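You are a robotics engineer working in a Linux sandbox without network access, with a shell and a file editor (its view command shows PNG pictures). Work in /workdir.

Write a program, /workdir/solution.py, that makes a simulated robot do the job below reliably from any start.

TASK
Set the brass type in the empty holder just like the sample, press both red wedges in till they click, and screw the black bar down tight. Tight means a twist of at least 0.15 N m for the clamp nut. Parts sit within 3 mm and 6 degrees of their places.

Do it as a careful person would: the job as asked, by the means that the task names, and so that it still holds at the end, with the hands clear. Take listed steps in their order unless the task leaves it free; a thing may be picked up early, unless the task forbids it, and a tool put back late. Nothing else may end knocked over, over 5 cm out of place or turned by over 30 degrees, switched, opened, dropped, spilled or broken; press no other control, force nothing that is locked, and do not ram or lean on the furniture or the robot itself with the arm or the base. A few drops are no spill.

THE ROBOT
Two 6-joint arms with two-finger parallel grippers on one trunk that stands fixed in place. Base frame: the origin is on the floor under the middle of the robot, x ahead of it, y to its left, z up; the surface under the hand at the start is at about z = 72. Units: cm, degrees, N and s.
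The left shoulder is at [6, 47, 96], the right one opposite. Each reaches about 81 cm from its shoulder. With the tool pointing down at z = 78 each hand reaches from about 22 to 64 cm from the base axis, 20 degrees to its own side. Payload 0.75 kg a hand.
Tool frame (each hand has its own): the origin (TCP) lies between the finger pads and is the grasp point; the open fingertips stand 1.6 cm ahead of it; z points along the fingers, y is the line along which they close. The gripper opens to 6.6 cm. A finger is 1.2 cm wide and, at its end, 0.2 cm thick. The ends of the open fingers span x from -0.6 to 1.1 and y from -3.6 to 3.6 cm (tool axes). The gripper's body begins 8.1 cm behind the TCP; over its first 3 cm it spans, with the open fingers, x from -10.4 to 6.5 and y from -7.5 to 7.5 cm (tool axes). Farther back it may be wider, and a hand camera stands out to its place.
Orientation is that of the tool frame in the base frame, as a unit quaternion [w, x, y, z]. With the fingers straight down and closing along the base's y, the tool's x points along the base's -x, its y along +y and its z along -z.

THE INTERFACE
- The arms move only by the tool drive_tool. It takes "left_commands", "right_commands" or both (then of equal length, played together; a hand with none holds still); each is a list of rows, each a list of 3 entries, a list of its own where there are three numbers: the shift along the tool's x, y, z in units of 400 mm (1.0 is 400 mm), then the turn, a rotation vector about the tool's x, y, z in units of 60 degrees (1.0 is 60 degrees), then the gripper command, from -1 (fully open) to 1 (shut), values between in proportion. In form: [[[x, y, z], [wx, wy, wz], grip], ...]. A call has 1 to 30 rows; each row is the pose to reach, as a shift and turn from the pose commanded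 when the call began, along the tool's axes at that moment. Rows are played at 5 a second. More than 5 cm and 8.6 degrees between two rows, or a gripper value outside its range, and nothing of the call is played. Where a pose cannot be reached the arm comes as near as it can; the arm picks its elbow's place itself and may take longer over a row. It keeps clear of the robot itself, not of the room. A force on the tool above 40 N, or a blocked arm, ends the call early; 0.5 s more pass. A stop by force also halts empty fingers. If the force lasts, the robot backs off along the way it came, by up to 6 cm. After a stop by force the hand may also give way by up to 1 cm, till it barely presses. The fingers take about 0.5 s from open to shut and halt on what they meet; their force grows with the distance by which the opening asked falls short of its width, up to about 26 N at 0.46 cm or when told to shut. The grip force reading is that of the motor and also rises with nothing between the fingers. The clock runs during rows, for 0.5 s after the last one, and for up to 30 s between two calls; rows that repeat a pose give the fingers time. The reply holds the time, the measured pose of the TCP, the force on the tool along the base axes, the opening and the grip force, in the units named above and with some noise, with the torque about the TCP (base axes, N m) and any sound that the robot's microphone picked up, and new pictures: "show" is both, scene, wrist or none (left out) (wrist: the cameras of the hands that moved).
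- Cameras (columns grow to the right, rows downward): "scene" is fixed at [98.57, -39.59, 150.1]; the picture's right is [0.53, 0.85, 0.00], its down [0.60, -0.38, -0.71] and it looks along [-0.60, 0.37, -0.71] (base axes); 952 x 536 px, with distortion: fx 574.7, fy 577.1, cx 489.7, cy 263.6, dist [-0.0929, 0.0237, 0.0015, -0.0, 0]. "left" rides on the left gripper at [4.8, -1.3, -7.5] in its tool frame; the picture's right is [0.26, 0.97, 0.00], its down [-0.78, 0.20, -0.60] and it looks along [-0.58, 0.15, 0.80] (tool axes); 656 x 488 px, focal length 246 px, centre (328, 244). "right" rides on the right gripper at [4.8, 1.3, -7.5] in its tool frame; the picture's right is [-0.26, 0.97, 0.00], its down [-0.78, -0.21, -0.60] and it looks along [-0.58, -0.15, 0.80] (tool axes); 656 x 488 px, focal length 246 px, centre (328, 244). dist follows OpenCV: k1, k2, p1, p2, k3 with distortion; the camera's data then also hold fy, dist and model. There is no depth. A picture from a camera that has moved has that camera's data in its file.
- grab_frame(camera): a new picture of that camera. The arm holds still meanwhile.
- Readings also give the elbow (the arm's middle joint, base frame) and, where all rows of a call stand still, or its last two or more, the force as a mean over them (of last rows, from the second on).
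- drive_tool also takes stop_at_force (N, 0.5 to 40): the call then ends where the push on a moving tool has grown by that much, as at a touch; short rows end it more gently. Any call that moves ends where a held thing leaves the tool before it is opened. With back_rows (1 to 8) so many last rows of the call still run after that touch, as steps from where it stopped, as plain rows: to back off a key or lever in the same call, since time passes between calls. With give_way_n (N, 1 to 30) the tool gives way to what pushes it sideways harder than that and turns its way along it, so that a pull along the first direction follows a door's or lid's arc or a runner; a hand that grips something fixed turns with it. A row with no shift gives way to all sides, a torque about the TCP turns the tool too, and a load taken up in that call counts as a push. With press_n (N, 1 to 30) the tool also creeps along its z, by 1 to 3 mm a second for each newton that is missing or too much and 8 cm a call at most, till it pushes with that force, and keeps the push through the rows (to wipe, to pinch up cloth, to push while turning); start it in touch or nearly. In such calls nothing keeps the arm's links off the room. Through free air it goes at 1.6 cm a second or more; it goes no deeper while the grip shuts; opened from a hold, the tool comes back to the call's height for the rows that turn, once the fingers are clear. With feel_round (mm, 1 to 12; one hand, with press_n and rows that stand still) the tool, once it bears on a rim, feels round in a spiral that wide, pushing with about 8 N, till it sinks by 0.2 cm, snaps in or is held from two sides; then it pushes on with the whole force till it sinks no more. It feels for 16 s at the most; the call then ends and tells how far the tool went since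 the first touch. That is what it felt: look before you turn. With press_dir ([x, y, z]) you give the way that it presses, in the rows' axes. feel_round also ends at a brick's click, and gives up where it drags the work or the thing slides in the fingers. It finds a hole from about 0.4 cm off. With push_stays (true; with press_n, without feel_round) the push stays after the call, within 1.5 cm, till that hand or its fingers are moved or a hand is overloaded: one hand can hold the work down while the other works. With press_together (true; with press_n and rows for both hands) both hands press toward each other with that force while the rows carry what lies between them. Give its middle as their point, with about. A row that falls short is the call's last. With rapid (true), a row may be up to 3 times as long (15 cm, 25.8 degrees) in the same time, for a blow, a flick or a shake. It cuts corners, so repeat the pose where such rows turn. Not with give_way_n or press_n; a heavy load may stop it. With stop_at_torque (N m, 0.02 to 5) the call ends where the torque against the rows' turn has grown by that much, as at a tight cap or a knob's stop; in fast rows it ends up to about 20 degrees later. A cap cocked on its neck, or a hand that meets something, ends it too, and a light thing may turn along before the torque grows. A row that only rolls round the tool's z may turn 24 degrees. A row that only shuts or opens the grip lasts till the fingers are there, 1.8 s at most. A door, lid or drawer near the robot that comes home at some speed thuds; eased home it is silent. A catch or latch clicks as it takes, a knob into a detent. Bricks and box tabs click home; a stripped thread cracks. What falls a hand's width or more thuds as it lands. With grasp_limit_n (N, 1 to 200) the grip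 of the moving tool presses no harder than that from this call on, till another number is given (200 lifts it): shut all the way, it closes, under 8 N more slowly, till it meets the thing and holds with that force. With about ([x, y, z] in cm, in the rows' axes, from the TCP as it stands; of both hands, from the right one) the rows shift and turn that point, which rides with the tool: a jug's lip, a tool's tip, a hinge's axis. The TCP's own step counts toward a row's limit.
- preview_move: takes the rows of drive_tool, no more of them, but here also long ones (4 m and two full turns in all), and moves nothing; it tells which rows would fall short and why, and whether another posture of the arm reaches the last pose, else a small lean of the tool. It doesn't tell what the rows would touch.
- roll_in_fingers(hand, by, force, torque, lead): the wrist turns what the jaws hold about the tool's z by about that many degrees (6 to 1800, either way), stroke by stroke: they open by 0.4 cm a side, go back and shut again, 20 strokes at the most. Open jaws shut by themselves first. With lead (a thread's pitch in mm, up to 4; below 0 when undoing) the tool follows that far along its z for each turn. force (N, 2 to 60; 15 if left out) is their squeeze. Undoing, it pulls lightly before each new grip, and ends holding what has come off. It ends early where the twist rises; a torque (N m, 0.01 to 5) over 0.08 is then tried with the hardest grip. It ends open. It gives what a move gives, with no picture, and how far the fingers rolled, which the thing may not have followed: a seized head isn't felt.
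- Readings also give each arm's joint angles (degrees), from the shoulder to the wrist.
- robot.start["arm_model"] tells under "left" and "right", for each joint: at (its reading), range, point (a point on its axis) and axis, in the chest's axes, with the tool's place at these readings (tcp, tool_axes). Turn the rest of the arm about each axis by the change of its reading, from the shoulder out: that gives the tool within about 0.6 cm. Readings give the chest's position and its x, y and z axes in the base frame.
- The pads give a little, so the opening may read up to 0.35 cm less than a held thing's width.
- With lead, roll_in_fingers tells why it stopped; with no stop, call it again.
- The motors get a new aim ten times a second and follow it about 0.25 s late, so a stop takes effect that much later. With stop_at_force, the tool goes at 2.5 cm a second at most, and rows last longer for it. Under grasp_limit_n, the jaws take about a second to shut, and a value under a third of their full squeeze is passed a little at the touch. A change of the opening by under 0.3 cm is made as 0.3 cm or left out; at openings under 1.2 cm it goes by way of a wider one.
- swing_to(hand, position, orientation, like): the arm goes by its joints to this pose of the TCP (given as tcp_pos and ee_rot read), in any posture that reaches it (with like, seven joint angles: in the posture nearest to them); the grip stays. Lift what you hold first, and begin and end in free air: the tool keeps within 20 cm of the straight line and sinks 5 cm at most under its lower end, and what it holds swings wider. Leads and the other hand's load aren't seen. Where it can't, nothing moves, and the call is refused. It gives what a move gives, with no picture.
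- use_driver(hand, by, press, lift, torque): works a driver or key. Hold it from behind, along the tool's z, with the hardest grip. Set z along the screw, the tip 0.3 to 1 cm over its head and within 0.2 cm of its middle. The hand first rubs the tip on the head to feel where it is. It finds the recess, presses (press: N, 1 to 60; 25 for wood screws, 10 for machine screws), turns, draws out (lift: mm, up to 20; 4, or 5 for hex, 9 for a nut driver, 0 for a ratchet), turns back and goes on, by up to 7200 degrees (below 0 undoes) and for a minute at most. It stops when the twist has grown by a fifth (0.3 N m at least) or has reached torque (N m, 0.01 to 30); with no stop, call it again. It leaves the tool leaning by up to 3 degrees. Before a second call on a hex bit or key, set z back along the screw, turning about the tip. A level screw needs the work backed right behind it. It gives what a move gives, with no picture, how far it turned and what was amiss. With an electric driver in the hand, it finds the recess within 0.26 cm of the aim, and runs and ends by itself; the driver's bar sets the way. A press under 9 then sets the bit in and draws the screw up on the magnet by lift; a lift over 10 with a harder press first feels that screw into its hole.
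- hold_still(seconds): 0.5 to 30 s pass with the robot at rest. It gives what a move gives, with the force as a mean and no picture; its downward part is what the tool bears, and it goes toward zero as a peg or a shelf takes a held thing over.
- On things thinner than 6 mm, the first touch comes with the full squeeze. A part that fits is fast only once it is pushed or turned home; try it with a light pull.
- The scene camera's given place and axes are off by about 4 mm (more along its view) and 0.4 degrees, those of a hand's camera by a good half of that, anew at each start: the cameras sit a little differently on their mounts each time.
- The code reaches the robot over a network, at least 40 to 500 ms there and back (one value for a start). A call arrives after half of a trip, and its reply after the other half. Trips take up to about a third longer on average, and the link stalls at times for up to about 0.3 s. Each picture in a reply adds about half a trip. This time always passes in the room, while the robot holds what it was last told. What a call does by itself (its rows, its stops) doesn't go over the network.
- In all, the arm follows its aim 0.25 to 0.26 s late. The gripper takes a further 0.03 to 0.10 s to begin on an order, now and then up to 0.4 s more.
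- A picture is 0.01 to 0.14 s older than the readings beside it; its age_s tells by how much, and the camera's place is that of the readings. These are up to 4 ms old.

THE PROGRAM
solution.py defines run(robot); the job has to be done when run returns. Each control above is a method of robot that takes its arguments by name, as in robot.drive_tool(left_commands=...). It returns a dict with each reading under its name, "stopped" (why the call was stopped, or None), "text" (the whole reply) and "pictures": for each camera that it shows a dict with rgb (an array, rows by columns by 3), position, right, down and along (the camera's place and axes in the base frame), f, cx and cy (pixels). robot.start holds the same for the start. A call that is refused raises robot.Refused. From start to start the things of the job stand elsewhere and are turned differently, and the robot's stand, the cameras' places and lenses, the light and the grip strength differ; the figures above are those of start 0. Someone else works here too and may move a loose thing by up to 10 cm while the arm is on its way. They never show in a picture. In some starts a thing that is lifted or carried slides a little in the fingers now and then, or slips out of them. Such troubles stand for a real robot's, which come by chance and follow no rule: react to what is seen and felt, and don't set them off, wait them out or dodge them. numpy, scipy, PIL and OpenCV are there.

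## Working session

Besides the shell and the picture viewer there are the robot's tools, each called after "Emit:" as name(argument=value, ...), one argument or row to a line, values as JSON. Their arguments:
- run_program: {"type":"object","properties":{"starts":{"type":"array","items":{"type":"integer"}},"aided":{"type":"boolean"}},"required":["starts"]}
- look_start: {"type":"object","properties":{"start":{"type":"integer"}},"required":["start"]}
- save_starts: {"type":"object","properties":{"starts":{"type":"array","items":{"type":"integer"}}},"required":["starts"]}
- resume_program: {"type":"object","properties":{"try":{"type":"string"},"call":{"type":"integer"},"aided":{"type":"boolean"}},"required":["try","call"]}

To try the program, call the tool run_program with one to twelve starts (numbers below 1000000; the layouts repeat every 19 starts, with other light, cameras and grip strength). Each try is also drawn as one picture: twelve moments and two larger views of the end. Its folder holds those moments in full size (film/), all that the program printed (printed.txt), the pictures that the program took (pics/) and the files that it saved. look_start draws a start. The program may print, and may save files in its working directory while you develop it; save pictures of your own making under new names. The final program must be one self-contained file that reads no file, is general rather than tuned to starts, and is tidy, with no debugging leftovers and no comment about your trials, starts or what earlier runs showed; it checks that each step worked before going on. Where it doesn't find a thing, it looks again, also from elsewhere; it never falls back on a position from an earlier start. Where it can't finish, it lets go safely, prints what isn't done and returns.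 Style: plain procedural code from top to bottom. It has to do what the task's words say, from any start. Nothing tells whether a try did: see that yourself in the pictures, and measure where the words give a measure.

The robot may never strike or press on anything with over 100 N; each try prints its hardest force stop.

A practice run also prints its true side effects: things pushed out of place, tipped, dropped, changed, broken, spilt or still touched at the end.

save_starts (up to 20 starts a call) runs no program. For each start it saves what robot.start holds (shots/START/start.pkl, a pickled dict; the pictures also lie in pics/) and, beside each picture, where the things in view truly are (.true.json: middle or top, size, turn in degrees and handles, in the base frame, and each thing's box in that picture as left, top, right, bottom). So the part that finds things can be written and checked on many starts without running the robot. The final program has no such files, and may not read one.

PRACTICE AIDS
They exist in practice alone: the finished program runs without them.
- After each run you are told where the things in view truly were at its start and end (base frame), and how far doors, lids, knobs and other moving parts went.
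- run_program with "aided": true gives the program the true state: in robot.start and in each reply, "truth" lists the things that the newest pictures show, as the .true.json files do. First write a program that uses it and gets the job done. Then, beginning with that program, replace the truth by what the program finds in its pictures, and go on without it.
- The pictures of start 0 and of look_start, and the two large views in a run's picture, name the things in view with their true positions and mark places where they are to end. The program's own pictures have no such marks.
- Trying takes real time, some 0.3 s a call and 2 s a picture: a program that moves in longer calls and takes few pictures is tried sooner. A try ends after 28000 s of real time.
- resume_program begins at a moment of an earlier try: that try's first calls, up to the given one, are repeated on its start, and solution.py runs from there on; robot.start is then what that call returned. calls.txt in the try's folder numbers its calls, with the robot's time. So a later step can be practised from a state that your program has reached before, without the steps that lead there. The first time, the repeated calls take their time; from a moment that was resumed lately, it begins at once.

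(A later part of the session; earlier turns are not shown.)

```bash
cd /workdir; cat src/10* src/20* src/30*
```

```text
"""Sets the brass type like the sample, wedges both rows and screws the bar down.

Lengths are in cm and angles in degrees. Poses are 4 x 4 matrices in the holder's frame: its origin
lies on the table under the holder's middle, y runs along the channels toward the wedges, z is up.
"""
import functools
import itertools
from collections import Counter
from types import SimpleNamespace as Record

import cv2
import numpy as np
from scipy.spatial.transform import Rotation

state = Record()


class Trouble(Exception):
    """A step did not work out."""


# ---------------------------------------------------------------- poses

def frame(place=(0, 0, 0), axes=np.eye(3)):
    place, axes = np.asarray(place, float), np.asarray(axes, float)
    pose = np.zeros(np.broadcast_shapes(place.shape[:-1], axes.shape[:-2]) + (4, 4))
    pose[..., :3, :3], pose[..., :3, 3], pose[..., 3, 3] = axes, place, 1
    return pose


def shift(x=0., y=0., z=0.):
    return frame(np.stack(np.broadcast_arrays(x, y, z), -1))


def turn(axis, degrees):
    angle = np.radians(degrees)
    pose = np.zeros(np.shape(angle) + (4, 4))
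    i, j = (axis + 1) % 3, (axis + 2) % 3
    pose[..., axis, axis] = pose[..., 3, 3] = 1
    pose[..., i, i] = pose[..., j, j] = np.cos(angle)
    pose[..., j, i] = np.sin(angle)
    pose[..., i, j] = -np.sin(angle)
    return pose


def inverse(pose):
    axes = np.swapaxes(pose[..., :3, :3], -1, -2)
    return frame(-(axes @ pose[..., :3, 3:])[..., 0], axes)


def carry(pose, points):
    return np.asarray(points, float) @ pose[:3, :3].T + pose[:3, 3]


def nudged(pose, step):
    """The pose shifted by step[:3] and turned about its own origin by step[3:], in fixed axes."""
    step = np.array(step, float)
    axes = Rotation.from_rotvec(step[..., 3:], degrees=True).as_matrix() @ pose[..., :3, :3]
    return frame(pose[..., :3, 3] + step[..., :3], axes)


def gap(start, end):
    """The step that nudges start into end."""
    axes = end[..., :3, :3] @ np.swapaxes(start[..., :3, :3], -1, -2)
    return np.concatenate([end[..., :3, 3] - start[..., :3, 3],
                           Rotation.from_matrix(axes).as_rotvec(degrees=True)], -1)


def size(vector):
    return np.linalg.norm(vector, axis=-1)


def unit(vector):
    return vector / (size(vector)[..., None] + 1e-9)


def slopes(function, count):
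    """A function's value at zero and its derivatives there, along a new last axis."""
    value = function(np.zeros(count))
    return value, np.stack([(function(1e-4 * way) - value) / 1e-4 for way in np.eye(count)], -1)


# ---------------------------------------------------------------- the arms

HANDS = ("left", "right")
SHOULDER = {"left": shift(6, 47, 96), "right": shift(6, -47, 96)}
JOINT_SIGN = {"left": np.array([-1, 1, 1, -1, 1, -1.]), "right": np.ones(6)}
UPPER_ARM, FOREARM, HAND_LENGTH, ELBOW_OFFSET = 30.594, 30.0, 19.974, 11.31
JOINT_LOW = np.array([-120, -95, 22, -120, 8, -171.])
JOINT_HIGH = np.array([120, 67.3, 160, 120, 122, 171.])
HIGHEST_AIM = np.array([175, 66.6, 175, 175, 125, 174])
PLATE_FRONT, PLATE_TOP = 12.4, -9.5
GRIPPER_BACK = np.array([(x, side * y, z) for x, y, z in ((-11.5, 3, -11.6), (-4, 7.5, -8.1), (6.5, 7.5, -8.1)) for side in (-1, 1)])
FULL_OPENING = 6.6
MASSES = np.array([1.0, 1.2, 0.45, -0.02])
SAG = np.array([0, .125, .08, .3, .3, 0])
FRICTION = np.array([.25, .65, .4, .15, .15, .25])
COMPLIANCE = np.array([.77, .17, .24, .9, .4, 3.3])


def arm_chain(q):
    """Joint axes, a point on each and the tool's pose, all from the shoulder."""
    q = np.asarray(q, float)
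    waist = turn(2, q[..., 0])
    upper = waist @ turn(1, q[..., 1] + ELBOW_OFFSET - 90)
    fore = waist @ turn(1, q[..., 1] + q[..., 2] - 90)
    rolled = fore @ turn(0, q[..., 3])
    hand = rolled @ turn(1, q[..., 4])
    elbow = UPPER_ARM * upper[..., :3, 0]
    wrist = elbow + FOREARM * fore[..., :3, 0]
    axes = [waist[..., :3, 2], waist[..., :3, 1], waist[..., :3, 1], fore[..., :3, 0], rolled[..., :3, 1],
            hand[..., :3, 0]]
    tool = frame(wrist + HAND_LENGTH * hand[..., :3, 0], (hand @ turn(0, q[..., 5]) @ turn(1, 90))[..., :3, :3])
    return np.stack(axes, -2), np.stack([0 * elbow, 0 * elbow, elbow, wrist, wrist, wrist], -2), tool


def arm_angles(tool):
    """Joint angles for a tool pose given from the shoulder; NaN where it is out of reach."""
    wrist = tool[..., :3, 3] - HAND_LENGTH * tool[..., :3, 2]
    span = size(wrist)
    pitch = np.arctan2(size(wrist[..., :2]), wrist[..., 2])
    with np.errstate(invalid="ignore"):
        upper = np.degrees(pitch - np.arccos((UPPER_ARM**2 + span**2 - FOREARM**2) / (2 * UPPER_ARM * span)))
        fore = np.degrees(pitch + np.arccos((FOREARM**2 + span**2 - UPPER_ARM**2) / (2 * FOREARM * span)))
    waist = np.degrees(np.arctan2(wrist[..., 1], wrist[..., 0]))
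    m = turn(1, 90 - fore) @ turn(2, -waist) @ tool @ turn(1, -90)
    last = np.degrees([np.arctan2(m[..., 1, 0], -m[..., 2, 0]), np.arccos(np.clip(m[..., 0, 0], -1, 1)),
                       np.arctan2(m[..., 0, 1], m[..., 0, 2])])
    return np.stack([waist, upper - ELBOW_OFFSET, fore - upper + ELBOW_OFFSET, *last], -1)


def weight_levers(q):
    """Torque (N m) on each joint from 1 kg at the elbow, the wrist, the TCP and 1 m beside the TCP."""
    axes, pivots, tool = arm_chain(q)
    points = np.stack([pivots[..., 2, :], pivots[..., 3, :], tool[..., :3, 3]], -2)
    arms = points[..., None, :, :] - pivots[..., :, None, :]
    arms[..., 3:, 0, :] = 0
    arms = np.concatenate([arms, 100 * tool[..., None, None, :3, 0] + 0 * arms[..., :1, :]], -2)
    return .0981 * (arms[..., 0] * axes[..., None, 1] - arms[..., 1] * axes[..., None, 0])


def weight_torques(hand, q):
    return weight_levers(q) @ (MASSES + [0, 0, state.load[hand], 0])


def jacobian(q, point):
    """Motion (cm, degrees) of a point fixed in the tool, per degree of each joint, in base axes."""
    axes, pivots, tool = arm_chain(q)
    return np.vstack([np.radians(np.cross(axes, carry(tool, point) - pivots)).T, axes.T])


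def tool_pose(hand, q, model=None):
    """Where the tool truly is when the joints read q."""
    arm = (model or state.model).arms[hand]
    return arm.shoulder @ arm_chain(q + arm.offset + arm.flex * weight_torques(hand, q))[2]


def joints_for(hand, tool):
    """What the joints read when the tool truly has this pose."""
    arm = state.model.arms[hand]
    q = arm_angles(inverse(arm.shoulder) @ tool) - arm.offset
    return q - arm.flex * weight_torques(hand, q - arm.flex * weight_torques(hand, q))


def joint_room(q):
    """Degrees left to the nearest joint limit, or to the robot's own plate; negative where out of reach.

    A degree of the shoulder and a cm to the plate count thrice.
    """
    tool = arm_chain(q)[2]
    x, _, z = np.moveaxis(GRIPPER_BACK @ np.swapaxes(tool[..., :3, :3], -1, -2) + tool[..., None, :3, 3], -1, 0)
    plate = 3 * np.maximum(x - PLATE_FRONT, z - PLATE_TOP).min(-1)
    return np.nan_to_num(np.minimum((np.minimum(q - JOINT_LOW, JOINT_HIGH - q) * [1, 3, 1, 1, 1, 1]).min(-1), plate), nan=-99)


def take_readings(reply):
    state.reply = reply
    for hand in HANDS:
        q = np.delete(reply[hand + "_joint angles"], 2) * JOINT_SIGN[hand]
        w, x, y, z = reply[hand + "_ee_rot"]
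        read = frame(reply[hand + "_tcp_pos"], Rotation.from_quat([x, y, z, w]).as_matrix())
        miss = gap(SHOULDER[hand] @ arm_chain(q)[2], read)
        weights = np.array([100, 100, 100, 15, 15, 15.])
        slope = jacobian(q, (0, 0, 0)) * weights[:, None]
        state.joints[hand] = q + np.linalg.solve(slope.T @ slope + 900 * np.eye(6), slope.T @ (miss * weights))
        state.opening[hand] = reply[hand + "_width"]


def play(hand, aims, **options):
    """Sends joint aims to an arm, one a row. Tells whether they were played without a stop on torque."""
    poses, last = [], state.aim[hand]
    for aim in np.minimum(aims, HIGHEST_AIM):
        step = gap(*arm_chain([last, aim])[2])
        count = int(max(size(step[:3]) / 4.8, size(step[3:]) / 8.3)) + 1
        poses += list(np.linspace(last, aim, count + 1)[1:])
        last = aim
    for first in range(0, len(poses), 30):
        part = np.array(poses[first:first + 30])
        steps = gap(np.eye(4), inverse(arm_chain(state.aim[hand])[2]) @ arm_chain(part)[2])
        grip = float(np.clip(1 - 2 * state.asked[hand] / FULL_OPENING, -1, 1))
        rows = [[(step[:3] / 40).tolist(), (step[3:] / 60).tolist(), grip] for step in steps]
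        reply = state.robot.drive_tool(**{hand + "_commands": rows}, **options)
        take_readings(reply)
        state.aim[hand] = part[-1]
        state.heard += str(reply.get("heard", ""))
        if reply["stopped"] or "out of reach" in reply["text"]:
            reset_aims()
            if "torque grew" not in str(reply["stopped"]):
                raise Trouble(reply["stopped"] or "a pose is out of reach")
            return False
    return True


def reset_aims():
    """Makes the robot's commanded poses known ones again, without moving the arms."""
    for hand in HANDS:
        q = state.joints[hand]
        state.aim[hand] = q - SAG * weight_torques(hand, q)
        pose = SHOULDER[hand] @ arm_chain(state.aim[hand])[2]
        orientation = np.roll(Rotation.from_matrix(pose[:3, :3]).as_quat(), 1)
        try:
            take_readings(state.robot.swing_to(hand=hand, position=pose[:3, 3].tolist(), orientation=orientation.tolist()))
        except state.robot.Refused:
            say('REFUSED', hand)  # DEV
            state.aim[hand] = q


def aims_for(hand, path):
    """Aims that lead the soft joints along a path of readings, against sag and friction."""
    sag, last = SAG * weight_torques(hand, path), state.joints[hand]
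    lead = np.clip((state.aim[hand] - last + sag[0]) / FRICTION, -1, 1)
    aims = []
    for q, down in zip(path, sag):
        lead = np.clip(lead + (q - last) / .03, -1, 1)
        aims.append(q - down + lead * FRICTION)
        last = q
    return np.array(aims)


def follow(hand, corners, speed=20., rest=1, **options):
    """Moves through joint readings at a speed (cm/s), easing in and out."""
    corners = np.vstack([state.joints[hand], corners])
    fine = np.vstack([np.linspace(a, b, 8, endpoint=False) for a, b in zip(corners, corners[1:])] + [corners[-1]])
    tools = arm_chain(fine)[2]
    steps = gap(tools[:-1], tools[1:])
    rows = np.r_[0, np.cumsum(np.maximum(size(steps[:, :3]) * 5 / speed, size(steps[:, 3:]) / 7.6) + 1e-6)]
    count = int(rows[-1] + 2)
    pace = np.cumsum(np.minimum(1, np.minimum(np.arange(1, count + 1) / 2, np.arange(count, 0, -1) / 3)))
    path = np.stack([np.interp(pace / pace[-1] * rows[-1], rows, column) for column in fine.T], -1)
    aims = aims_for(hand, path)
    return play(hand, list(aims) + [aims[-1]] * rest, **options)

# ---------------------------------------------------------------- cameras and edges

MOUNT = {"left": frame((4.765, -1.275, -7.44), Rotation.from_matrix(
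             np.transpose([[.2553, .9669, 0], [-.7757, .2047, -.597], [-.577, .1525, .8024]])).as_matrix()),
         "right": frame((4.765, 1.275, -7.44), Rotation.from_matrix(
             np.transpose([[-.2553, .9669, 0], [-.7757, -.2047, -.597], [-.577, -.1525, .8024]])).as_matrix())}
# A finger's cross-sections: height along the tool, its span in x, and its span outward from the opening.
FINGER = np.array([[1.75, -.35, .8, -.1, .2], [-2.7, -.8, 1.65, .3, 1.75], [-3.9, -1, 2.4, .4, 2.4],
                   [-4.7, -1.1, 2.65, .5, 2.7], [-5.7, -1.2, 2.55, .5, 2.7], [-7, -1.2, 2.1, .5, 2.7]])


def finger_corners(opening, side):
    return np.array([[(x, side * (y + opening / 2), z) for x, y in ((x0, y0), (x1, y0), (x1, y1), (x0, y1))]
                     for z, x0, x1, y0, y1 in FINGER])


def make_view(picture, hand=None):
    view = Record(hand=hand, image=picture["rgb"].astype(np.float32), dist=picture.get("dist"),
                  focal=np.array([picture["f"], picture.get("fy", picture["f"])]),
                  centre=np.array([picture["cx"], picture["cy"]]) - .5)
    view.hidden = np.zeros(view.image.shape[:2], np.uint8)
    if hand is None:
        axes = np.transpose([picture["right"], picture["down"], picture["along"]])
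        view.pose = frame(picture["position"], Rotation.from_matrix(axes).as_matrix())
        return view
    view.joints, view.opening = state.joints[hand], state.opening[hand]
    view.pose = state.model.arms[hand].mount
    for side in (-1, 1):
        rings = project(view, finger_corners(view.opening, side)).clip(-3000, 3000).astype(np.int32)
        for pair in zip(rings, rings[1:]):
            cv2.fillConvexPoly(view.hidden, cv2.convexHull(np.vstack(pair)), 1)
    view.hidden = cv2.dilate(view.hidden, np.ones((9, 9), np.uint8))
    view.pose = tool_pose(hand, view.joints) @ view.pose
    return view


def snap(hand):
    play(hand, [state.aim[hand]], show="wrist")
    return make_view(state.reply["pictures"][hand], hand)


def project(view, points, pose=None):
    pose = view.pose if pose is None else pose
    seen = (points - pose[:3, 3]) @ pose[:3, :3]
    flat = seen[..., :2] / np.maximum(seen[..., 2:], .05)
    if view.dist is not None:
        k1, k2, p1, p2, _ = view.dist
        x, y = flat[..., :1], flat[..., 1:]
        r2 = np.minimum(x * x + y * y, 3)
        flat = flat * (1 + k1 * r2 + k2 * r2 * r2) + np.concatenate(
            [2 * p1 * x * y + p2 * (r2 + 2 * x * x), p1 * (r2 + 2 * y * y) + 2 * p2 * x * y], -1)
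    return flat * view.focal + view.centre


def sample(image, pixels):
    pixels = np.asarray(pixels, np.float32)
    return cv2.remap(image, pixels[..., 0], pixels[..., 1], cv2.INTER_LINEAR)


def in_sight(view, pixels, margin=4):
    height, width = view.hidden.shape
    inside = np.clip(pixels, margin, [width - 1 - margin, height - 1 - margin])
    whole = inside.round().astype(int)
    return (inside == pixels).all(-1) & (view.hidden[whole[..., 1], whole[..., 0]] == 0)


def on_plane(pose, rays, height=0.):
    rays = rays @ pose[:3, :3].T
    return pose[:3, 3] + rays * (height - pose[2, 3]) / rays[..., 2:]


def box(pose, low, high):
    """A solid box: the pose of its middle and its half sizes."""
    return pose @ frame(np.add(low, high) / 2), np.subtract(high, low) / 2


def behind(eye, points, boxes, margin=-.01):
    """Which points are hidden from the eye by any of the boxes."""
    hidden = np.zeros(len(points), bool)
    for pose, half in boxes:
        start = (eye - pose[:3, 3]) @ pose[:3, :3]
        ray = (points - eye) @ pose[:3, :3] + 1e-9
        a, b = (-half - margin - start) / ray, (half + margin - start) / ray
        enter, leave = np.minimum(a, b).max(1), np.maximum(a, b).min(1)
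        hidden |= (enter < leave) & (enter < 1) & (leave > 0)
    return hidden


def edge_points(corners, colour, spacing=.25, closed=True):
    """Rows of point, direction and the colour that grows toward the left, along a line of corners."""
    corners = np.array(corners, float)
    rows = []
    for a, b in list(zip(corners, np.roll(corners, -1, 0)))[:None if closed else -1]:
        count = max(1, int(size(b - a) / spacing))
        for share in (np.arange(count) + .5) / count:
            rows.append([*(a + share * (b - a)), *((b - a) / size(b - a)), *colour])
    return np.array(rows)


def rectangle(x0, x1, y0, y1, z):
    return [(x0, y0, z), (x1, y0, z), (x1, y1, z), (x0, y1, z)]


def circle(x, y, z, radius, count=24):
    return turn(2, np.arange(count) * 360 / count)[:, :3, 0] * radius + (x, y, z)


def grid(x0, x1, y0, y1, z, spacing):
    return np.stack(np.meshgrid(np.arange(x0, x1 + spacing / 2, spacing), np.arange(y0, y1 + spacing / 2, spacing), z,
                                indexing="ij"), -1)[:, :, 0]


# How an edge shows: as a step in a given colour, as a dark line, or as a step of any sign.
STEP, LINE, ANY = 0, 1, 2
CONTRAST = (.55, .45, .45, ANY)


def find_edges(view, pose, edges, reach):
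    """Searches across each edge. Gives its pixel, the normal there and the strength found."""
    points = carry(pose, edges[:, :3])
    pixels = project(view, points)
    along = project(view, points + .01 * edges[:, 3:6] @ pose[:3, :3].T) - pixels
    along /= size(along)[:, None] + 1e-9
    normal = along[:, ::-1] * [1, -1]
    offsets = np.arange(-reach - 1.5, reach + 1.6, .5)
    line = pixels[:, None] + offsets[None, :, None] * normal[:, None]
    colours = sum(sample(view.image, line + side * along[:, None]) for side in (-1.5, -.5, .5, 1.5)) / 4
    profile = (colours * edges[:, None, 6:9]).sum(-1)
    kind = edges[:, 9:]
    strength = np.select([kind == STEP, kind == LINE],
                         [profile[:, 4:] - profile[:, :-4], profile[:, 4:] + profile[:, :-4] - 2 * profile[:, 2:-2]],
                         size((colours[:, 4:] - colours[:, :-4]) * edges[:, None, 6:9]))
    offsets = offsets[2:-2]
    inner = strength[:, 1:-1]
    peaks = (inner >= strength[:, :-2]) & (inner >= strength[:, 2:])
    best = (peaks * np.sqrt(inner.clip(0)) * np.exp(-.5 * (offsets[1:-1] / reach)**2)).argmax(1) + 1
    a, b, c = (strength[np.arange(len(best)), best + i] for i in (-1, 0, 1))
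    found = pixels + (offsets[best] + .25 * np.clip((a - c) / (a - 2 * b + c - 1e-6), -2, 2))[:, None] * normal
    return found, normal, np.where((b >= a) & (b >= c) & in_sight(view, found), b, 0)


def prism_edges(outline, low, high, eye, colour, spacing=.12):
    """The edges of an upright prism that face the eye: its outline against the room, and its creases."""
    outline = np.array(outline, float)[:, :2]
    ahead = np.roll(outline, -1, 0) - outline
    sides = (eye[0] - outline[:, 0]) * ahead[:, 1] - (eye[1] - outline[:, 1]) * ahead[:, 0] > 0
    edges = []
    for i, (a, b) in enumerate(zip(outline, outline + ahead)):
        for start, end, left, right in (((*a, high), (*b, high), eye[2] > high, sides[i]),
                                        ((*a, low), (*b, low), sides[i], eye[2] < low),
                                        ((*a, low), (*a, high), sides[i - 1], sides[i])):
            if left != right:
                edges.append(edge_points([start, end] if left else [end, start], colour, spacing, False))
            elif left and (start[2] == end[2] or ahead[i] @ ahead[i - 1] < .8 * size(ahead[i]) * size(ahead[i - 1])):
                edges.append(edge_points([start, end], CONTRAST, spacing, False))
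    return np.vstack(edges)


def carry_edges(pose, edges):
    return np.hstack([carry(pose, edges[:, :3]), edges[:, 3:6] @ pose[:3, :3].T, edges[:, 6:]])
```

```bash
cd /workdir; cat src/40* src/50*
```

```text
# ---------------------------------------------------------------- finding the holder, calibrating the arms

TABLE_HEIGHT = 72.
HOLDER_X, HOLDER_Y, RIM, FLOOR = 4.8, 12.03, 1.82, 1.2
ROW_X, CHANNEL_HALF, CHANNEL_END = 2.54, 1.46, 6.96
STUD_Y, STUD_RADIUS, STUD_TOP = 10.2, .3, 4.5
MAP_SCALE = 5
MAP = grid(-26, 26, -55, 60, 0., 1 / MAP_SCALE)
# Spreads of what is unknown: the holder's place, the scene camera, and for each arm the joint
# offsets, the joints' flex, the camera's mount and the shoulder.
SPREAD = np.r_[3, 3, .2, .05, .05, 3, .5, .5, .6, .4, .4, .4,
               np.tile(np.r_[[3] * 6, .01, .1, .2, 1, 1, 1, [.15] * 3, [.3] * 3, [.1] * 3, [.15] * 3], 2)]
POSE_NOISE = np.array([.06, .06, .05, .2, .2, .2])


def holder_boxes(pose=np.eye(4)):
    inner, outer = ROW_X - CHANNEL_HALF, ROW_X + CHANNEL_HALF
    spans = [((-HOLDER_X, -HOLDER_Y, 0), (HOLDER_X, HOLDER_Y, FLOOR)), ((-inner, -HOLDER_Y, 0), (inner, HOLDER_Y, RIM))]
    for side in (-1, 1):
        x0, x1 = sorted((side * outer, side * HOLDER_X))
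        y0, y1 = sorted((side * CHANNEL_END, side * HOLDER_Y))
        spans += [((x0, -HOLDER_Y, 0), (x1, HOLDER_Y, RIM)), ((-HOLDER_X, y0, 0), (HOLDER_X, y1, RIM)),
                  ((-STUD_RADIUS, side * STUD_Y - STUD_RADIUS, 0), (STUD_RADIUS, side * STUD_Y + STUD_RADIUS, STUD_TOP))]
    return [box(pose, *span) for span in spans]


def holder_edges(eye):
    """The holder's outline, its channels and the red marks, as they show from the eye."""
    edges = [edge_points(rectangle(-HOLDER_X, HOLDER_X, -HOLDER_Y, HOLDER_Y, RIM), (1, 0, 0, STEP))]
    for x in (-ROW_X, ROW_X):
        top, bottom = (rectangle(x - CHANNEL_HALF, x + CHANNEL_HALF, -CHANNEL_END, CHANNEL_END, z) for z in (RIM, FLOOR))
        facing = [eye[1] + CHANNEL_END, x + CHANNEL_HALF - eye[0], CHANNEL_END - eye[1], eye[0] - x + CHANNEL_HALF]
        for i, ahead in enumerate(facing):
            pair = [i, (i + 1) % 4]
            if ahead * (RIM - FLOOR) / (eye[2] - RIM)**2 > .012:
                edges.append(edge_points(np.array(top)[pair], (-1, 0, 0, STEP), closed=False))
                if i != 2:
                    edges.append(edge_points(np.array(bottom)[pair], (1, 0, 0, STEP), closed=False))
            elif ahead < 0 and i != 2:
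                edges.append(edge_points(np.array(top)[pair], (1, 0, 0, LINE), closed=False))
        edges.append(edge_points(np.roll(rectangle(x - 1, x + 1, 5.4, 6.9, FLOOR), 1, 0), (1, -1, 0, STEP), closed=False))
    edges = np.vstack(edges)
    return edges[~behind(eye, edges[:, :3], holder_boxes())]


def build_model(values):
    site = inverse(nudged(state.site, values[:6]))
    model = Record(scene=site @ nudged(state.scene_given, values[6:12]), arms={})
    for hand, own in zip(HANDS, values[12:].reshape(2, -1)):
        model.arms[hand] = Record(offset=own[:6], flex=own[6:12], mount=nudged(MOUNT[hand], own[12:18]),
                                  shoulder=site @ nudged(SHOULDER[hand], own[18:24]))
    return model


def likeness(picture, pattern):
    pattern = cv2.GaussianBlur(pattern.astype(np.float32), (0, 0), 1)
    return cv2.matchTemplate(picture.astype(np.float32), pattern, cv2.TM_CCOEFF_NORMED).clip(0)


def spot_holder(scene, middle, filled):
    """Finds a bright plate with two red spots at one end, empty or with two rows of brass."""
    x, y, _ = np.moveaxis(grid(-7, 7, -14, 14, 0, .25), -1, 0)
    plate, rows = (abs(x) < HOLDER_X) & (abs(y) < HOLDER_Y), abs(abs(x) - ROW_X) < 1
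    places = grid(-35, 35, -55, 55, 3.3 if filled else 1.5, .25)
    best = (0, None)
    for yaw in range(-24, 25, 3):
        around = middle @ turn(2, yaw)
        red, green, blue = cv2.split(sample(scene.image, project(scene, carry(around, places))))
        score = likeness((red - green - 25).clip(0, 60), rows & (abs(y - 6.15) < .75))**.5
        if filled:
            score *= likeness((np.minimum(red, green) - blue).clip(0, 40), rows & (abs(y + .9) < 6))
        else:
            score *= likeness(np.minimum(red, blue).clip(0, 130), plate)
        i, j = np.unravel_index(score.argmax(), score.shape)
        if score[i, j] > best[0]:
            best = (score[i, j], around @ shift(*places[i + x.shape[0] // 2, j + x.shape[1] // 2, :2]))
    return best


def table_texture(view):
    """The table's paint as seen from above, and where it shows."""
    pixels = project(view, MAP)
    red, green, blue = cv2.split(sample(cv2.GaussianBlur(view.image, (0, 0), 1.3) if view.hand else view.image, pixels))
    eye = view.pose[:3, 3]
    shows = in_sight(view, pixels) & (blue > red - 2) & (red < 150) & (blue > green - 5) & (size(MAP - eye) < 3.2 * eye[2])
    shows = cv2.erode(shows.astype(np.float32), np.ones((3, 3)))
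    paint = np.log(blue + 25) - .6 * np.log(red + 25)
    fine, coarse = (cv2.GaussianBlur(paint * shows, (0, 0), s) / (cv2.GaussianBlur(shows, (0, 0), s) + 1e-3) for s in (.7, 4))
    return (fine - coarse) * shows, shows


def match_texture(view, reference, reach, half=12):
    """Pairs of table points: where the view puts a patch of paint, and where the scene camera does."""
    paint, shows = table_texture(view)
    cover = cv2.blur(shows * reference[1], (2 * half + 1,) * 2)
    edge, pairs = half + reach, []
    for i, j in itertools.product(range(edge, paint.shape[0] - edge, 8), range(edge, paint.shape[1] - edge, 8)):
        patch = paint[i - half:i + half + 1, j - half:j + half + 1]
        if cover[i, j] < .6 or patch.std() < .01:
            continue
        score = cv2.matchTemplate(reference[0][i - edge:i + edge + 1, j - edge:j + edge + 1], patch, cv2.TM_CCORR_NORMED)
        a, b = np.unravel_index(score.argmax(), score.shape)
        if score[a, b] > .5 and 0 < min(a, b) and max(a, b) < 2 * reach:
            step = [index - reach + .5 * (low - high) / (low - 2 * score[a, b] + high - 1e-9)
                    for index, (low, _, high) in ((a, score[a - 1:a + 2, b]), (b, score[a, b - 1:b + 2]))]
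            pairs.append((MAP[i, j], MAP[i, j] + np.r_[step, 0] / MAP_SCALE))
    return np.reshape(pairs, (-1, 2, 3))


def sight_camera(view, rounds, others=()):
    """Moves a view's pose to fit the table's paint and the holder's edges, and keeps that evidence."""
    scene = state.scene
    reference = table_texture(scene)
    for paint_reach, edge_reach in rounds:
        pairs = match_texture(view, reference, paint_reach) if paint_reach else np.zeros((0, 2, 3))
        rays, scene_rays = carry(inverse(view.pose), pairs[:, 0]), carry(inverse(scene.pose), pairs[:, 1])
        edges = holder_edges(view.pose[:3, 3])
        edges = edges[~behind(view.pose[:3, 3], edges[:, :3], others)]
        found, normal, strength = find_edges(view, np.eye(4), edges, max(edge_reach, 1))
        good = (strength > 10) & (edge_reach > 0)

        def misses(step):
            pose = nudged(view.pose, step[:6])
            paint = on_plane(pose, rays) - on_plane(nudged(scene.pose, step[6:]), scene_rays)
            across = ((project(view, edges[good, :3], pose) - found[good]) * normal[good]).sum(1)
            return np.r_[paint[:, :2].ravel() / .07, across / .4]

        for tolerance in (16, 8, 4, 2, 1, 1, 1)[0 if paint_reach > 6 else 2:]:
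            miss, slope = slopes(misses, 12)
            weight = .25 / (1 + (miss / tolerance)**2)
            info, pull = slope.T @ (slope * weight[:, None]), slope.T @ (weight * miss)
            step = -np.linalg.solve(info[:6, :6] + np.diag([2, 2, 2, 1, 1, 1]), pull[:6])
            view.pose = nudged(view.pose, step)
    agreeing = int((abs(miss) < 2).sum())
    if agreeing < 40 or agreeing < .5 * len(miss):
        return False
    noise = np.zeros((12, 12))
    if view.hand:
        swing = np.eye(6)
        swing[:3, 3:] = np.radians(np.cross(np.eye(3), -10 * view.pose[:3, 2])).T
        noise[:6, :6] = swing @ np.diag(POSE_NOISE**2) @ swing.T
    blur = np.linalg.inv(np.eye(12) + info @ noise)
    state.evidence.append(Record(hand=view.hand, joints=getattr(view, "joints", None), pose=view.pose, scene=scene.pose,
                                 info=blur @ info, pull=blur @ (pull + info[:, :6] @ step)))
    return True


def calibrate():
    """Fits the arms' errors, the cameras' errors and the holder's place to all the evidence."""
    evidence = state.evidence
    seen, scenes = np.array([e.pose for e in evidence]), np.array([e.scene for e in evidence])
    info, pull = np.array([e.info for e in evidence]), np.array([e.pull for e in evidence])

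    def misses(step):
        model = build_model(state.values + step * SPREAD)
        poses = np.tile(model.scene, (len(evidence), 1, 1))
        for hand in HANDS:
            own = [i for i, e in enumerate(evidence) if e.hand == hand]
            if own:
                poses[own] = tool_pose(hand, np.array([evidence[i].joints for i in own]), model) @ model.arms[hand].mount
        return np.hstack([gap(seen, poses), gap(scenes, model.scene)])

    for softness in (1e6, 100, 30):
        miss, slope = slopes(misses, len(SPREAD))
        strain = np.einsum("nij,nj->ni", info, miss)
        weight = 1 / (1 + (strain * miss).sum(1) / softness)
        normal = np.einsum("n,nia,nib->ab", weight, slope, info @ slope) + np.eye(len(SPREAD))
        push = np.einsum("n,nia,ni->a", weight, slope, strain + pull) + state.values / SPREAD
        state.values = state.values - np.linalg.solve(normal, push) * SPREAD
    state.model = build_model(state.values)
    state.scene.pose = state.model.scene
    return miss


def begin(robot):
    vars(state).clear()
    state.robot, state.evidence, state.heard = robot, [], ""
    state.joints, state.opening, state.aim = {}, {}, {}
    state.load, state.asked = dict.fromkeys(HANDS, 0.), dict.fromkeys(HANDS, FULL_OPENING)
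    take_readings(robot.start)
    state.scene = make_view(robot.start["pictures"]["scene"])
    state.scene_given = state.scene.pose
    score, state.site = spot_holder(state.scene, shift(50, 0, TABLE_HEIGHT), filled=False)
    state.values = np.zeros(len(SPREAD))
    state.model = build_model(state.values)
    state.scene.pose = state.model.scene
    sight_camera(state.scene, ((0, 4), (0, 2), (0, 2)))
    calibrate()
    return score



# ---------------------------------------------------------------- the parts

# A part's frame lies in the middle of its underside, as it stands in the holder. A type's x is its width.
WIDTH = {"K": 2.1, "E": 1.8, "P": 1.9, "S": 2., "W": 2.7, "A": 2.3, "R": 2.2, "M": 2.4, "flower": 2.5, "wedge": 1.6}
FOOT_HALF, FOOT_TOP, BODY_HALF, BODY_TOP, GLYPH_TOP = 1.4, .6, 1., 3.1, 3.27
WEDGE_HALF, WEDGE_TOP = 1.05, 2.4
BAR_LENGTH, BAR_HALF, BAR_TOP, BORE = 22.8, 1.35, 1., .36
KNOB_RADIUS, KNOB_FACE, KNOB_TOP = .8, .71, 2.4
NUT_RADIUS, NUT_FACE, NUT_TOP = 1.08, 1.01, 1.3
LETTERS = {  # Outlines of the mirrored letters in tenths of a mm, with the metal on their left.
    "E": "-67 -77 67 -77 67 77 -61 77 -61 51 31 51 31 15 -55 15 -55 -12 31 -12 31 -49 -67 -49",
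    "K": "-82 -77 -39 -77 19 -8 41 -24 41 -77 79 -77 79 77 41 77 41 10 -34 77 -77 77 -7 12",
    "M": "-98 -77 -61 -77 -60 35 -16 -77 17 -77 60 35 61 -77 98 -77 98 77 43 77 0 -35 -43 77 -98 77",
    "W": "-66 -77 -25 -77 0 33 26 -77 67 -77 110 77 73 77 47 -40 20 77 -20 77 -47 -40 -73 77 -110 77",
    "A": "-93 -77 -52 -77 -35 -39 35 -39 52 -77 93 -77 25 77 -25 77, 0 48 25 -12 -25 -12",
    "P": "35 -77 71 -77 71 77 -14 77 -42 72 -60 60 -70 44 -72 20 -60 -5 -44 -17 -24 -23 35 -23,"
         "35 50 35 3 -14 3 -27 9 -33 22 -31 35 -24 45 -10 50",
    "R": "-85 -77 -42 -77 0 -19 46 -19 46 -77 83 -77 83 77 -16 77 -48 72 -67 59 -78 38 -76 18 -62 -3 -40 -14,"
         "46 51 46 8 -16 8 -30 12 -39 22 -39 38 -30 47 -16 51",
    "S": "-58 66 -70 50 -71 40 -38 36 -22 51 9 54 23 50 30 42 30 34 23 26 13 22 -39 12 -59 4 -75 -14 -77 -32 -73 -49 "
         "-54 -67 -24 -77 8 -78 34 -74 59 -62 76 -42 75 -32 42 -28 29 -43 14 -50 -12 -51 -32 -45 -39 -37 -39 -28 "
         "-26 -17 32 -4 57 7 68 24 69 42 63 57 42 72 14 78 -10 79 -34 76"}
GLYPHS = {kind: [np.array(line.split(), float).reshape(-1, 2) / 100 for line in text.split(",")]
          for kind, text in LETTERS.items()}
GLYPHS["flower"] = [circle(*petal, .275, 12)[:, :2] for petal in circle(0, 0, 0, .575, 6)] + [circle(0, 0, 0, .2, 12)[:, :2]]
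SOLIDS = {kind: [((-WIDTH[kind] / 2, -FOOT_HALF, 0), (WIDTH[kind] / 2, FOOT_HALF, FOOT_TOP)),
                 ((-WIDTH[kind] / 2, -BODY_HALF, 0), (WIDTH[kind] / 2, BODY_HALF, BODY_TOP))] for kind in GLYPHS}
SOLIDS["wedge"] = [((-WIDTH["wedge"] / 2, -WEDGE_HALF, 0), (WIDTH["wedge"] / 2, WEDGE_HALF, WEDGE_TOP))]
SOLIDS["nut"] = [((-NUT_RADIUS, -NUT_RADIUS, 0), (NUT_RADIUS, NUT_RADIUS, NUT_TOP))]
SOLIDS["bar"] = [((-BAR_LENGTH / 2, -BAR_HALF, 0), (BAR_LENGTH / 2, BAR_HALF, BAR_TOP)),
                 ((-KNOB_RADIUS, -KNOB_RADIUS, 0), (KNOB_RADIUS, KNOB_RADIUS, KNOB_TOP))]
BRASS, RED, BRIGHTER = (.5, .5, -1, STEP), (1, -.7, -.3, STEP), (.3, .5, .2, STEP)
UPSIDE_DOWN = shift(z=WEDGE_TOP) @ turn(1, 180)
ON_TABLE, ANYHOW = np.array([.3, .3, .02, .2, .2, 8]), np.array([.3, .3, .25, 5, 5, 5])


def part_boxes(kind, pose):
    return [box(pose, *span) for span in SOLIDS[kind]]


def part_corners(kind):
    return np.array([corner for span in SOLIDS[kind] for corner in itertools.product(*zip(*span))])


@functools.cache
def glyph_edges(kind):
    return np.vstack([edge_points(np.c_[line, np.full(len(line), GLYPH_TOP)], BRIGHTER, .12) for line in GLYPHS[kind]])


def part_edges(kind, eye, silhouette=None):
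    """The edges of a part that show from an eye in the part's frame."""
    if kind == "holder":
        return holder_edges(eye)
    if kind == "wedge":
        half = [(.63, 0), (.79, .45), (.79, WEDGE_TOP)]
        upright = turn(0, 90)
        return carry_edges(upright, prism_edges(half + [(-x, z) for x, z in half[::-1]], -WEDGE_HALF, WEDGE_HALF,
                                                carry(inverse(upright), eye), silhouette or RED, .08))
    if kind == "nut":
        return np.vstack([edge_points(circle(0, 0, NUT_TOP, NUT_FACE, 60), CONTRAST),
                          edge_points(circle(0, 0, NUT_TOP, BORE, 30)[::-1], BRIGHTER)])
    if kind == "bar":
        slab = prism_edges(rectangle(-BAR_LENGTH / 2, BAR_LENGTH / 2, -BAR_HALF, BAR_HALF, 0), 0, BAR_TOP, eye, CONTRAST, .3)
        return np.vstack([slab[~behind(eye, slab[:, :3], part_boxes(kind, np.eye(4))[1:])],
                          edge_points(circle(0, 0, KNOB_TOP, KNOB_FACE, 40), (.8, .8, .4, STEP))]
                         + [edge_points(circle(x, 0, BAR_TOP, BORE)[::-1], BRIGHTER) for x in (-STUD_Y, STUD_Y)])
    half = [(FOOT_HALF, 0), (FOOT_HALF, FOOT_TOP), (BODY_HALF, FOOT_TOP), (BODY_HALF, BODY_TOP)]
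    sideways = turn(2, 90) @ turn(0, 90)
    edges = carry_edges(sideways, prism_edges(half + [(-y, z) for y, z in half[::-1]], -WIDTH[kind] / 2, WIDTH[kind] / 2,
                                              carry(inverse(sideways), eye), silhouette or BRASS))
    edges = edges[~behind(eye, edges[:, :3], part_boxes(kind, np.eye(4)))]
    if eye[2] - GLYPH_TOP > .3 * size(eye[:2]):
        edges = np.vstack([edges[edges[:, 2] < BODY_TOP - .01], glyph_edges(kind)])
    return edges


def fit_part(views, kind, pose, spread=ON_TABLE, about=None, others=(), reaches=(4, 2.5, 2), silhouette=None):
    """Moves a part's pose onto the edges in the views, within spreads along the axes of a frame.

    Gives the pose, the share of its visible edges that were found, and how far off they lie.
    """
    about = frame(pose[:3, 3]) if about is None else about
    local, step, spread = inverse(about) @ pose, np.zeros(6), np.array(spread)
    for reach in reaches:
        sights, shown = [], 0
        for view in views:
            eye = view.pose[:3, 3]
            edges = part_edges(kind, carry(inverse(pose), eye), silhouette)
            points = carry(pose, edges[:, :3])
            edges = edges[in_sight(view, project(view, points)) & ~behind(eye, points, others, .05)]
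            if len(edges):
                found, normal, strength = find_edges(view, pose, edges, reach)
                sights.append((view, edges[strength > 9, :3], found[strength > 9], normal[strength > 9]))
                shown += len(edges)
        if shown < 20:
            return pose, 0., 1.

        def misses(change):
            moved = about @ nudged(np.eye(4), (step + change) * spread) @ local
            return np.concatenate([((project(view, carry(moved, points)) - found) * normal).sum(1)
                                   for view, points, found, normal in sights])

        for tolerance in (reach / 2, reach / 4, reach / 4):
            miss, slope = slopes(misses, 6)
            weight = .5 / (1 + (miss / tolerance)**2)
            step = step - np.linalg.solve(slope.T @ (slope * weight[:, None]) + np.eye(6), slope.T @ (weight * miss) + step)
        pose = about @ nudged(np.eye(4), step * spread) @ local
    return pose, (abs(miss) < 1).sum() / shown, float((miss**2).clip(0, 1).sum() / (len(miss) + 1e-6))


def ranked_fits(views, kind, guesses, spread, others):
    """Scores and poses of a part's fits from several guesses, the best first."""
    fits = [fit_part(views, kind, guess, spread, others=others, reaches=(10, 6, 3, 2),
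                     silhouette=None if kind == "wedge" else CONTRAST) for guess in guesses]
    return sorted([(share * (1 - misfit), pose) for pose, share, misfit in fits] + [(0., np.eye(4))], key=lambda fit: -fit[0])


@functools.cache
def face_drawing(kind):
    drawing = np.zeros((161, 161), np.uint8)
    lines = GLYPHS.get(kind) or [circle(0, 0, 0, radius)[:, :2] for radius in (NUT_FACE, BORE)]
    cv2.fillPoly(drawing, [((line * 50 + 80) * 16).astype(np.int32) for line in lines], 255, cv2.LINE_AA, 4)
    return cv2.GaussianBlur(drawing.astype(np.float32), (0, 0), 3)


def standardized(values):
    values = values - values.mean(-1, keepdims=True)
    return values / (size(values)[..., None] + 1e-6)


def face_match(view, kind, pose):
    """How well the top of a type or nut shows its pattern; 0 where it is out of sight."""
    if kind == "nut":
        points = grid(-1, 1, -1, 1, NUT_TOP, .07)
        points = points[size(points[..., :2]) < 1]
    else:
        points = grid(.1 - WIDTH[kind] / 2, WIDTH[kind] / 2 - .1, -.9, .9, GLYPH_TOP, .06).reshape(-1, 3)
    pixels = project(view, carry(pose, points))
    shows = in_sight(view, pixels)
    if shows.mean() < .75:
        return 0.
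    seen, drawn = sample(view.image, pixels[None, shows])[0], sample(face_drawing(kind), points[None, shows, :2] * 50 + 80)[0]
    return float(standardized(seen @ BRIGHTER[:3]) @ standardized(drawn))


def spot_faces(view, kinds, level, zone, others=()):
    """Finds upright types or nuts that stand at a level, by the patterns on their tops."""
    top = NUT_TOP if kinds == ["nut"] else GLYPH_TOP
    places = grid(*zone, level + top, 1 / 7)
    pixels, eye = project(view, places), view.pose[:3, 3]
    picture = sample(view.image, pixels) @ np.float32(BRIGHTER[:3])
    shows = in_sight(view, pixels) & (size(places - eye) < min(36, 2 * (eye[2] - level - top)))
    contrast = cv2.blur(picture**2, (11, 11)) - cv2.blur(picture, (11, 11))**2
    rows, columns = np.nonzero((cv2.erode(shows.astype(np.uint8), np.ones((13, 13))) > 0)[7:-7, 7:-7] & (contrast > 150)[7:-7, 7:-7])
    patch = grid(-1, 1, -1, 1, 0, 1 / 7)
    disc = size(patch) < 1.03
    choices = list(itertools.product(kinds, range(0, 360 if top == GLYPH_TOP else 1, 10)))
    patterns = np.array([sample(face_drawing(kind), carry(turn(2, -yaw), patch)[..., :2] * 50 + 80)[disc] for kind, yaw in choices])
    patches = np.lib.stride_tricks.sliding_window_view(picture, (15, 15))[rows, columns][:, disc]
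    scores = standardized(patches) @ standardized(patterns).T
    places, best, finds = places[rows + 7, columns + 7] - (0, 0, top), scores.max(1), []
    while len(best) and best.max() > .6:
        place = places[best.argmax()]
        near = np.flatnonzero(size(places - place) < .45)
        best[size(places - place) < .5] = 0
        if behind(eye, place[None] + (0, 0, top), others)[0]:
            continue
        ranks, trials = scores[near].max(0), []
        while len(trials) < 4 and ranks.max() > scores[near].max() - .2:
            kind, yaw = choices[ranks.argmax()]
            pose = frame(places[near[scores[near, ranks.argmax()].argmax()]]) @ turn(2, yaw)
            pose, share, _ = fit_part([view], kind, pose, others=others, reaches=(2.5, 2))
            trials.append(Record(kind=kind, pose=pose, share=share, match=face_match(view, kind, pose)))
            ranks[[kind == other and abs((angle - yaw + 180) % 360 - 180) < 45 for other, angle in choices]] = -1
        find = max(trials, key=lambda trial: trial.match)
        if find.match > .72 and find.share > (.75 if find.kind == "nut" else .3 if find.match > .85 else .55):
            finds.append(find)
            best[size(places - place) < 1.4] = 0
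    return finds


def resting_poses(kind):
    """A part's poses on the table, each with its middle over the origin: upright, and on each of its four sides."""
    lean = 90 + np.degrees(np.arctan2(FOOT_HALF - BODY_HALF, BODY_TOP - FOOT_TOP)) * (kind in GLYPHS)
    tips = [np.eye(4), turn(1, 90), turn(0, lean), turn(1, -90), turn(0, -lean)]
    corners = [carry(tip, part_corners(kind)) for tip in tips]
    return [shift(*-(c.max(0) + c.min(0))[:2] / 2, -c[:, 2].min()) @ tip for tip, c in zip(tips, corners)]


def draw_boxes(picture, view, boxes, corner=(0, 0)):
    signs = np.array(list(itertools.product((-1, 1), repeat=3)))
    for pose, half in boxes:
        points = carry(pose, signs * half)
        if carry(inverse(view.pose), points)[:, 2].min() > 1:
            hull = cv2.convexHull((16 * (project(view, points) - corner)).astype(np.int32))
            cv2.fillConvexPoly(picture, hull, 1, shift=4)
    return picture


def tint(view, kind):
    """Where a view shows the red of a wedge, or the brass of a type."""
    red, green, blue = cv2.split(cv2.GaussianBlur(view.image, (0, 0), .8))
    if kind == "wedge":
        return np.minimum(red - 1.5 * green - 5, blue + 25 - .8 * green).clip(0, 12) / 12
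    return np.minimum(np.minimum(red + 12, 1.5 * green) - 1.3 * blue - 12, 2.4 * green - red).clip(0, 12) / 12


def covered(view, others):
    return cv2.dilate(draw_boxes(view.hidden.copy(), view, others), np.ones((5, 5)))


def blots(view, colour, zone, least):
    """The places where a patch of a colour, about as large as a part, shows over the table."""
    places, eye = grid(*zone, 1., .25), view.pose[:3, 3]
    cover = cv2.GaussianBlur(sample(colour, project(view, places)) * (size(places - eye) < min(36, 2 * eye[2])), (0, 0), 3)
    while cover.max() > least:
        place = places[np.unravel_index(cover.argmax(), cover.shape)]
        cover[size(places - place) < 2.2] = 0
        yield place


def spot_wedges(view, zone, others=()):
    """Finds wedges on the table by their red outlines."""
    colour, finds = tint(view, "wedge") * (1 - covered(view, others)), []
    for place in blots(view, colour, zone, .62):
        centre = project(view, place)
        half = int(2.8 * view.focal[0] / carry(inverse(view.pose), place)[2])
        slack, corner = half // 3, centre.round() - half
        window = cv2.getRectSubPix(colour, (2 * (half + slack) + 1,) * 2, tuple(corner + half))
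        trials = []
        for rest in resting_poses("wedge")[:3]:
            best = (0, None)
            for yaw in range(0, 180, 10):
                pose = shift(*place[:2]) @ turn(2, yaw) @ rest
                score = likeness(window, draw_boxes(np.zeros((2 * half + 1,) * 2, np.uint8), view, part_boxes("wedge", pose), corner))
                if score.max() > best[0]:
                    offset = np.array(np.unravel_index(score.argmax(), score.shape))[::-1] - slack
                    rays = np.c_[([centre, centre + offset] - view.centre) / view.focal, [1, 1]]
                    best = (score.max(), frame(np.diff(on_plane(view.pose, rays, 1.), axis=0)[0]) @ pose)
            if best[0] > .6:
                pose, share, _ = fit_part([view], "wedge", best[1], others=others, reaches=(3, 2, 2))
                trials.append(Record(kind="wedge", pose=pose, share=share, match=share * best[0]))
        find = max(trials, key=lambda trial: trial.match, default=None)
        if find and find.share > .65:
            finds.append(find)
    return finds


def locate_stray(views, kind, place, others):
    """The score and the pose of a type or wedge that lies anyhow near a place: roughly by its colour, then by its edges."""
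    corners = part_corners(kind)
    centre = (corners.max(0) + corners.min(0)) / 2
    points, maps, random = np.vstack([corners - centre, .6 * (corners - centre)]), [], state.random
    for view in views:
        hidden = covered(view, others)
        colour = cv2.morphologyEx(np.uint8(tint(view, kind) > .5) & 1 - hidden, cv2.MORPH_CLOSE, np.ones((9, 9)))
        outside = cv2.distanceTransform(1 - (colour | hidden), cv2.DIST_L2, 3) * size(view.pose[:3, 3] - place) / view.focal[0]
        maps.append(np.float32(np.sqrt(outside + .05) + .2 * (1 - colour)))
    poses = frame(place + random.normal(0, 1.5, (30000, 3)), Rotation.random(30000, random).as_matrix())
    for scatter in (.5, .3, .2, .15, 0):
        spots = points @ np.swapaxes(poses[:, :3, :3], 1, 2) + poses[:, None, :3, 3]
        costs = sum(sample(cost - cost.max(), project(view, spots)).mean(1) for view, cost in zip(views, maps))
        best = poses[np.argsort(costs - spots[..., 2].min(1).clip(None, 0))[:600]]
        poses = nudged(np.repeat(best, 40, 0), random.normal(0, scatter, (24000, 6)) * [1, 1, 1, 60, 60, 60])
    fits = ranked_fits(views, kind, best[::10] @ frame(-centre), 2 * ANYHOW, others)
    turns = frame(centre, Rotation.create_group("O").as_matrix()) @ frame(-centre)
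    for count in (4, 1):
        fits = ranked_fits(views, kind, [pose @ twin for _, pose in fits[:count] for twin in turns], 2 * ANYHOW, others)
    return fits[0]


def which_way_up(view, pose, others=()):
    """Points along a wedge toward its plain end, the longer the clearer the bevel shows."""
    fits = [fit_part([view], "wedge", pose @ flip, ON_TABLE * [1, 1, 3, 2, 2, 1], others=others, reaches=(2.5, 2))
            for flip in (np.eye(4), UPSIDE_DOWN)]
    return pose[:3, 2] * np.clip(fits[1][2] - fits[0][2], -.2, .2) * (max(fits[0][1], fits[1][1]) > .8)


def spot_bar(view, zone, others=()):
    """Finds the bar, a dark grey strip on the blue table."""
    places = grid(zone[0] - 13, zone[1] + 13, zone[2] - 13, zone[3] + 13, BAR_TOP, 1 / 3)
    pixels = project(view, places)
    red, green, blue = cv2.split(sample(view.image, pixels))
    shows = in_sight(view, pixels) & ~behind(view.pose[:3, 3], places.reshape(-1, 3), others).reshape(red.shape)
    grey = np.exp(-(np.log((blue + 15) / (red + 15)) / .14)**2) * (red < 170)
    grey = np.float32(np.where(shows & (size(places - view.pose[:3, 3]) < 2.5 * view.pose[2, 3]), grey - .4, 0))
    scores, yaws = [], range(0, 180, 2)
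    for yaw in yaws:
        x, y, _ = np.moveaxis(abs(carry(turn(2, -yaw), grid(-13, 13, -13, 13, 0, 1 / 3))), -1, 0)
        inside, around = (x < BAR_LENGTH / 2) & (y < BAR_HALF), (x < BAR_LENGTH / 2 + 1.4) & (y < BAR_HALF + 1.4)
        pattern = inside / inside.sum() - (around & ~inside) / (around & ~inside).sum()
        scores.append(cv2.matchTemplate(grey, np.float32(pattern), cv2.TM_CCORR))
    scores, places = np.array(scores), places[39:-39, 39:-39] * (1, 1, 0)
    for _ in range(3):
        k, i, j = np.unravel_index(scores.argmax(), scores.shape)
        pose, share, _ = fit_part([view], "bar", frame(places[i, j]) @ turn(2, yaws[k]), ON_TABLE * [3, 3, 1, 1, 1, 1],
                                      others=others, reaches=(8, 4, 2.5, 2) if view.hand else (3, 2))
        if share > .8 and scores.max() > .3:
            return [Record(kind="bar", pose=pose, share=share, match=share * scores.max())]
        scores[:, size(places - places[i, j]) < 4] = 0
    return []
```

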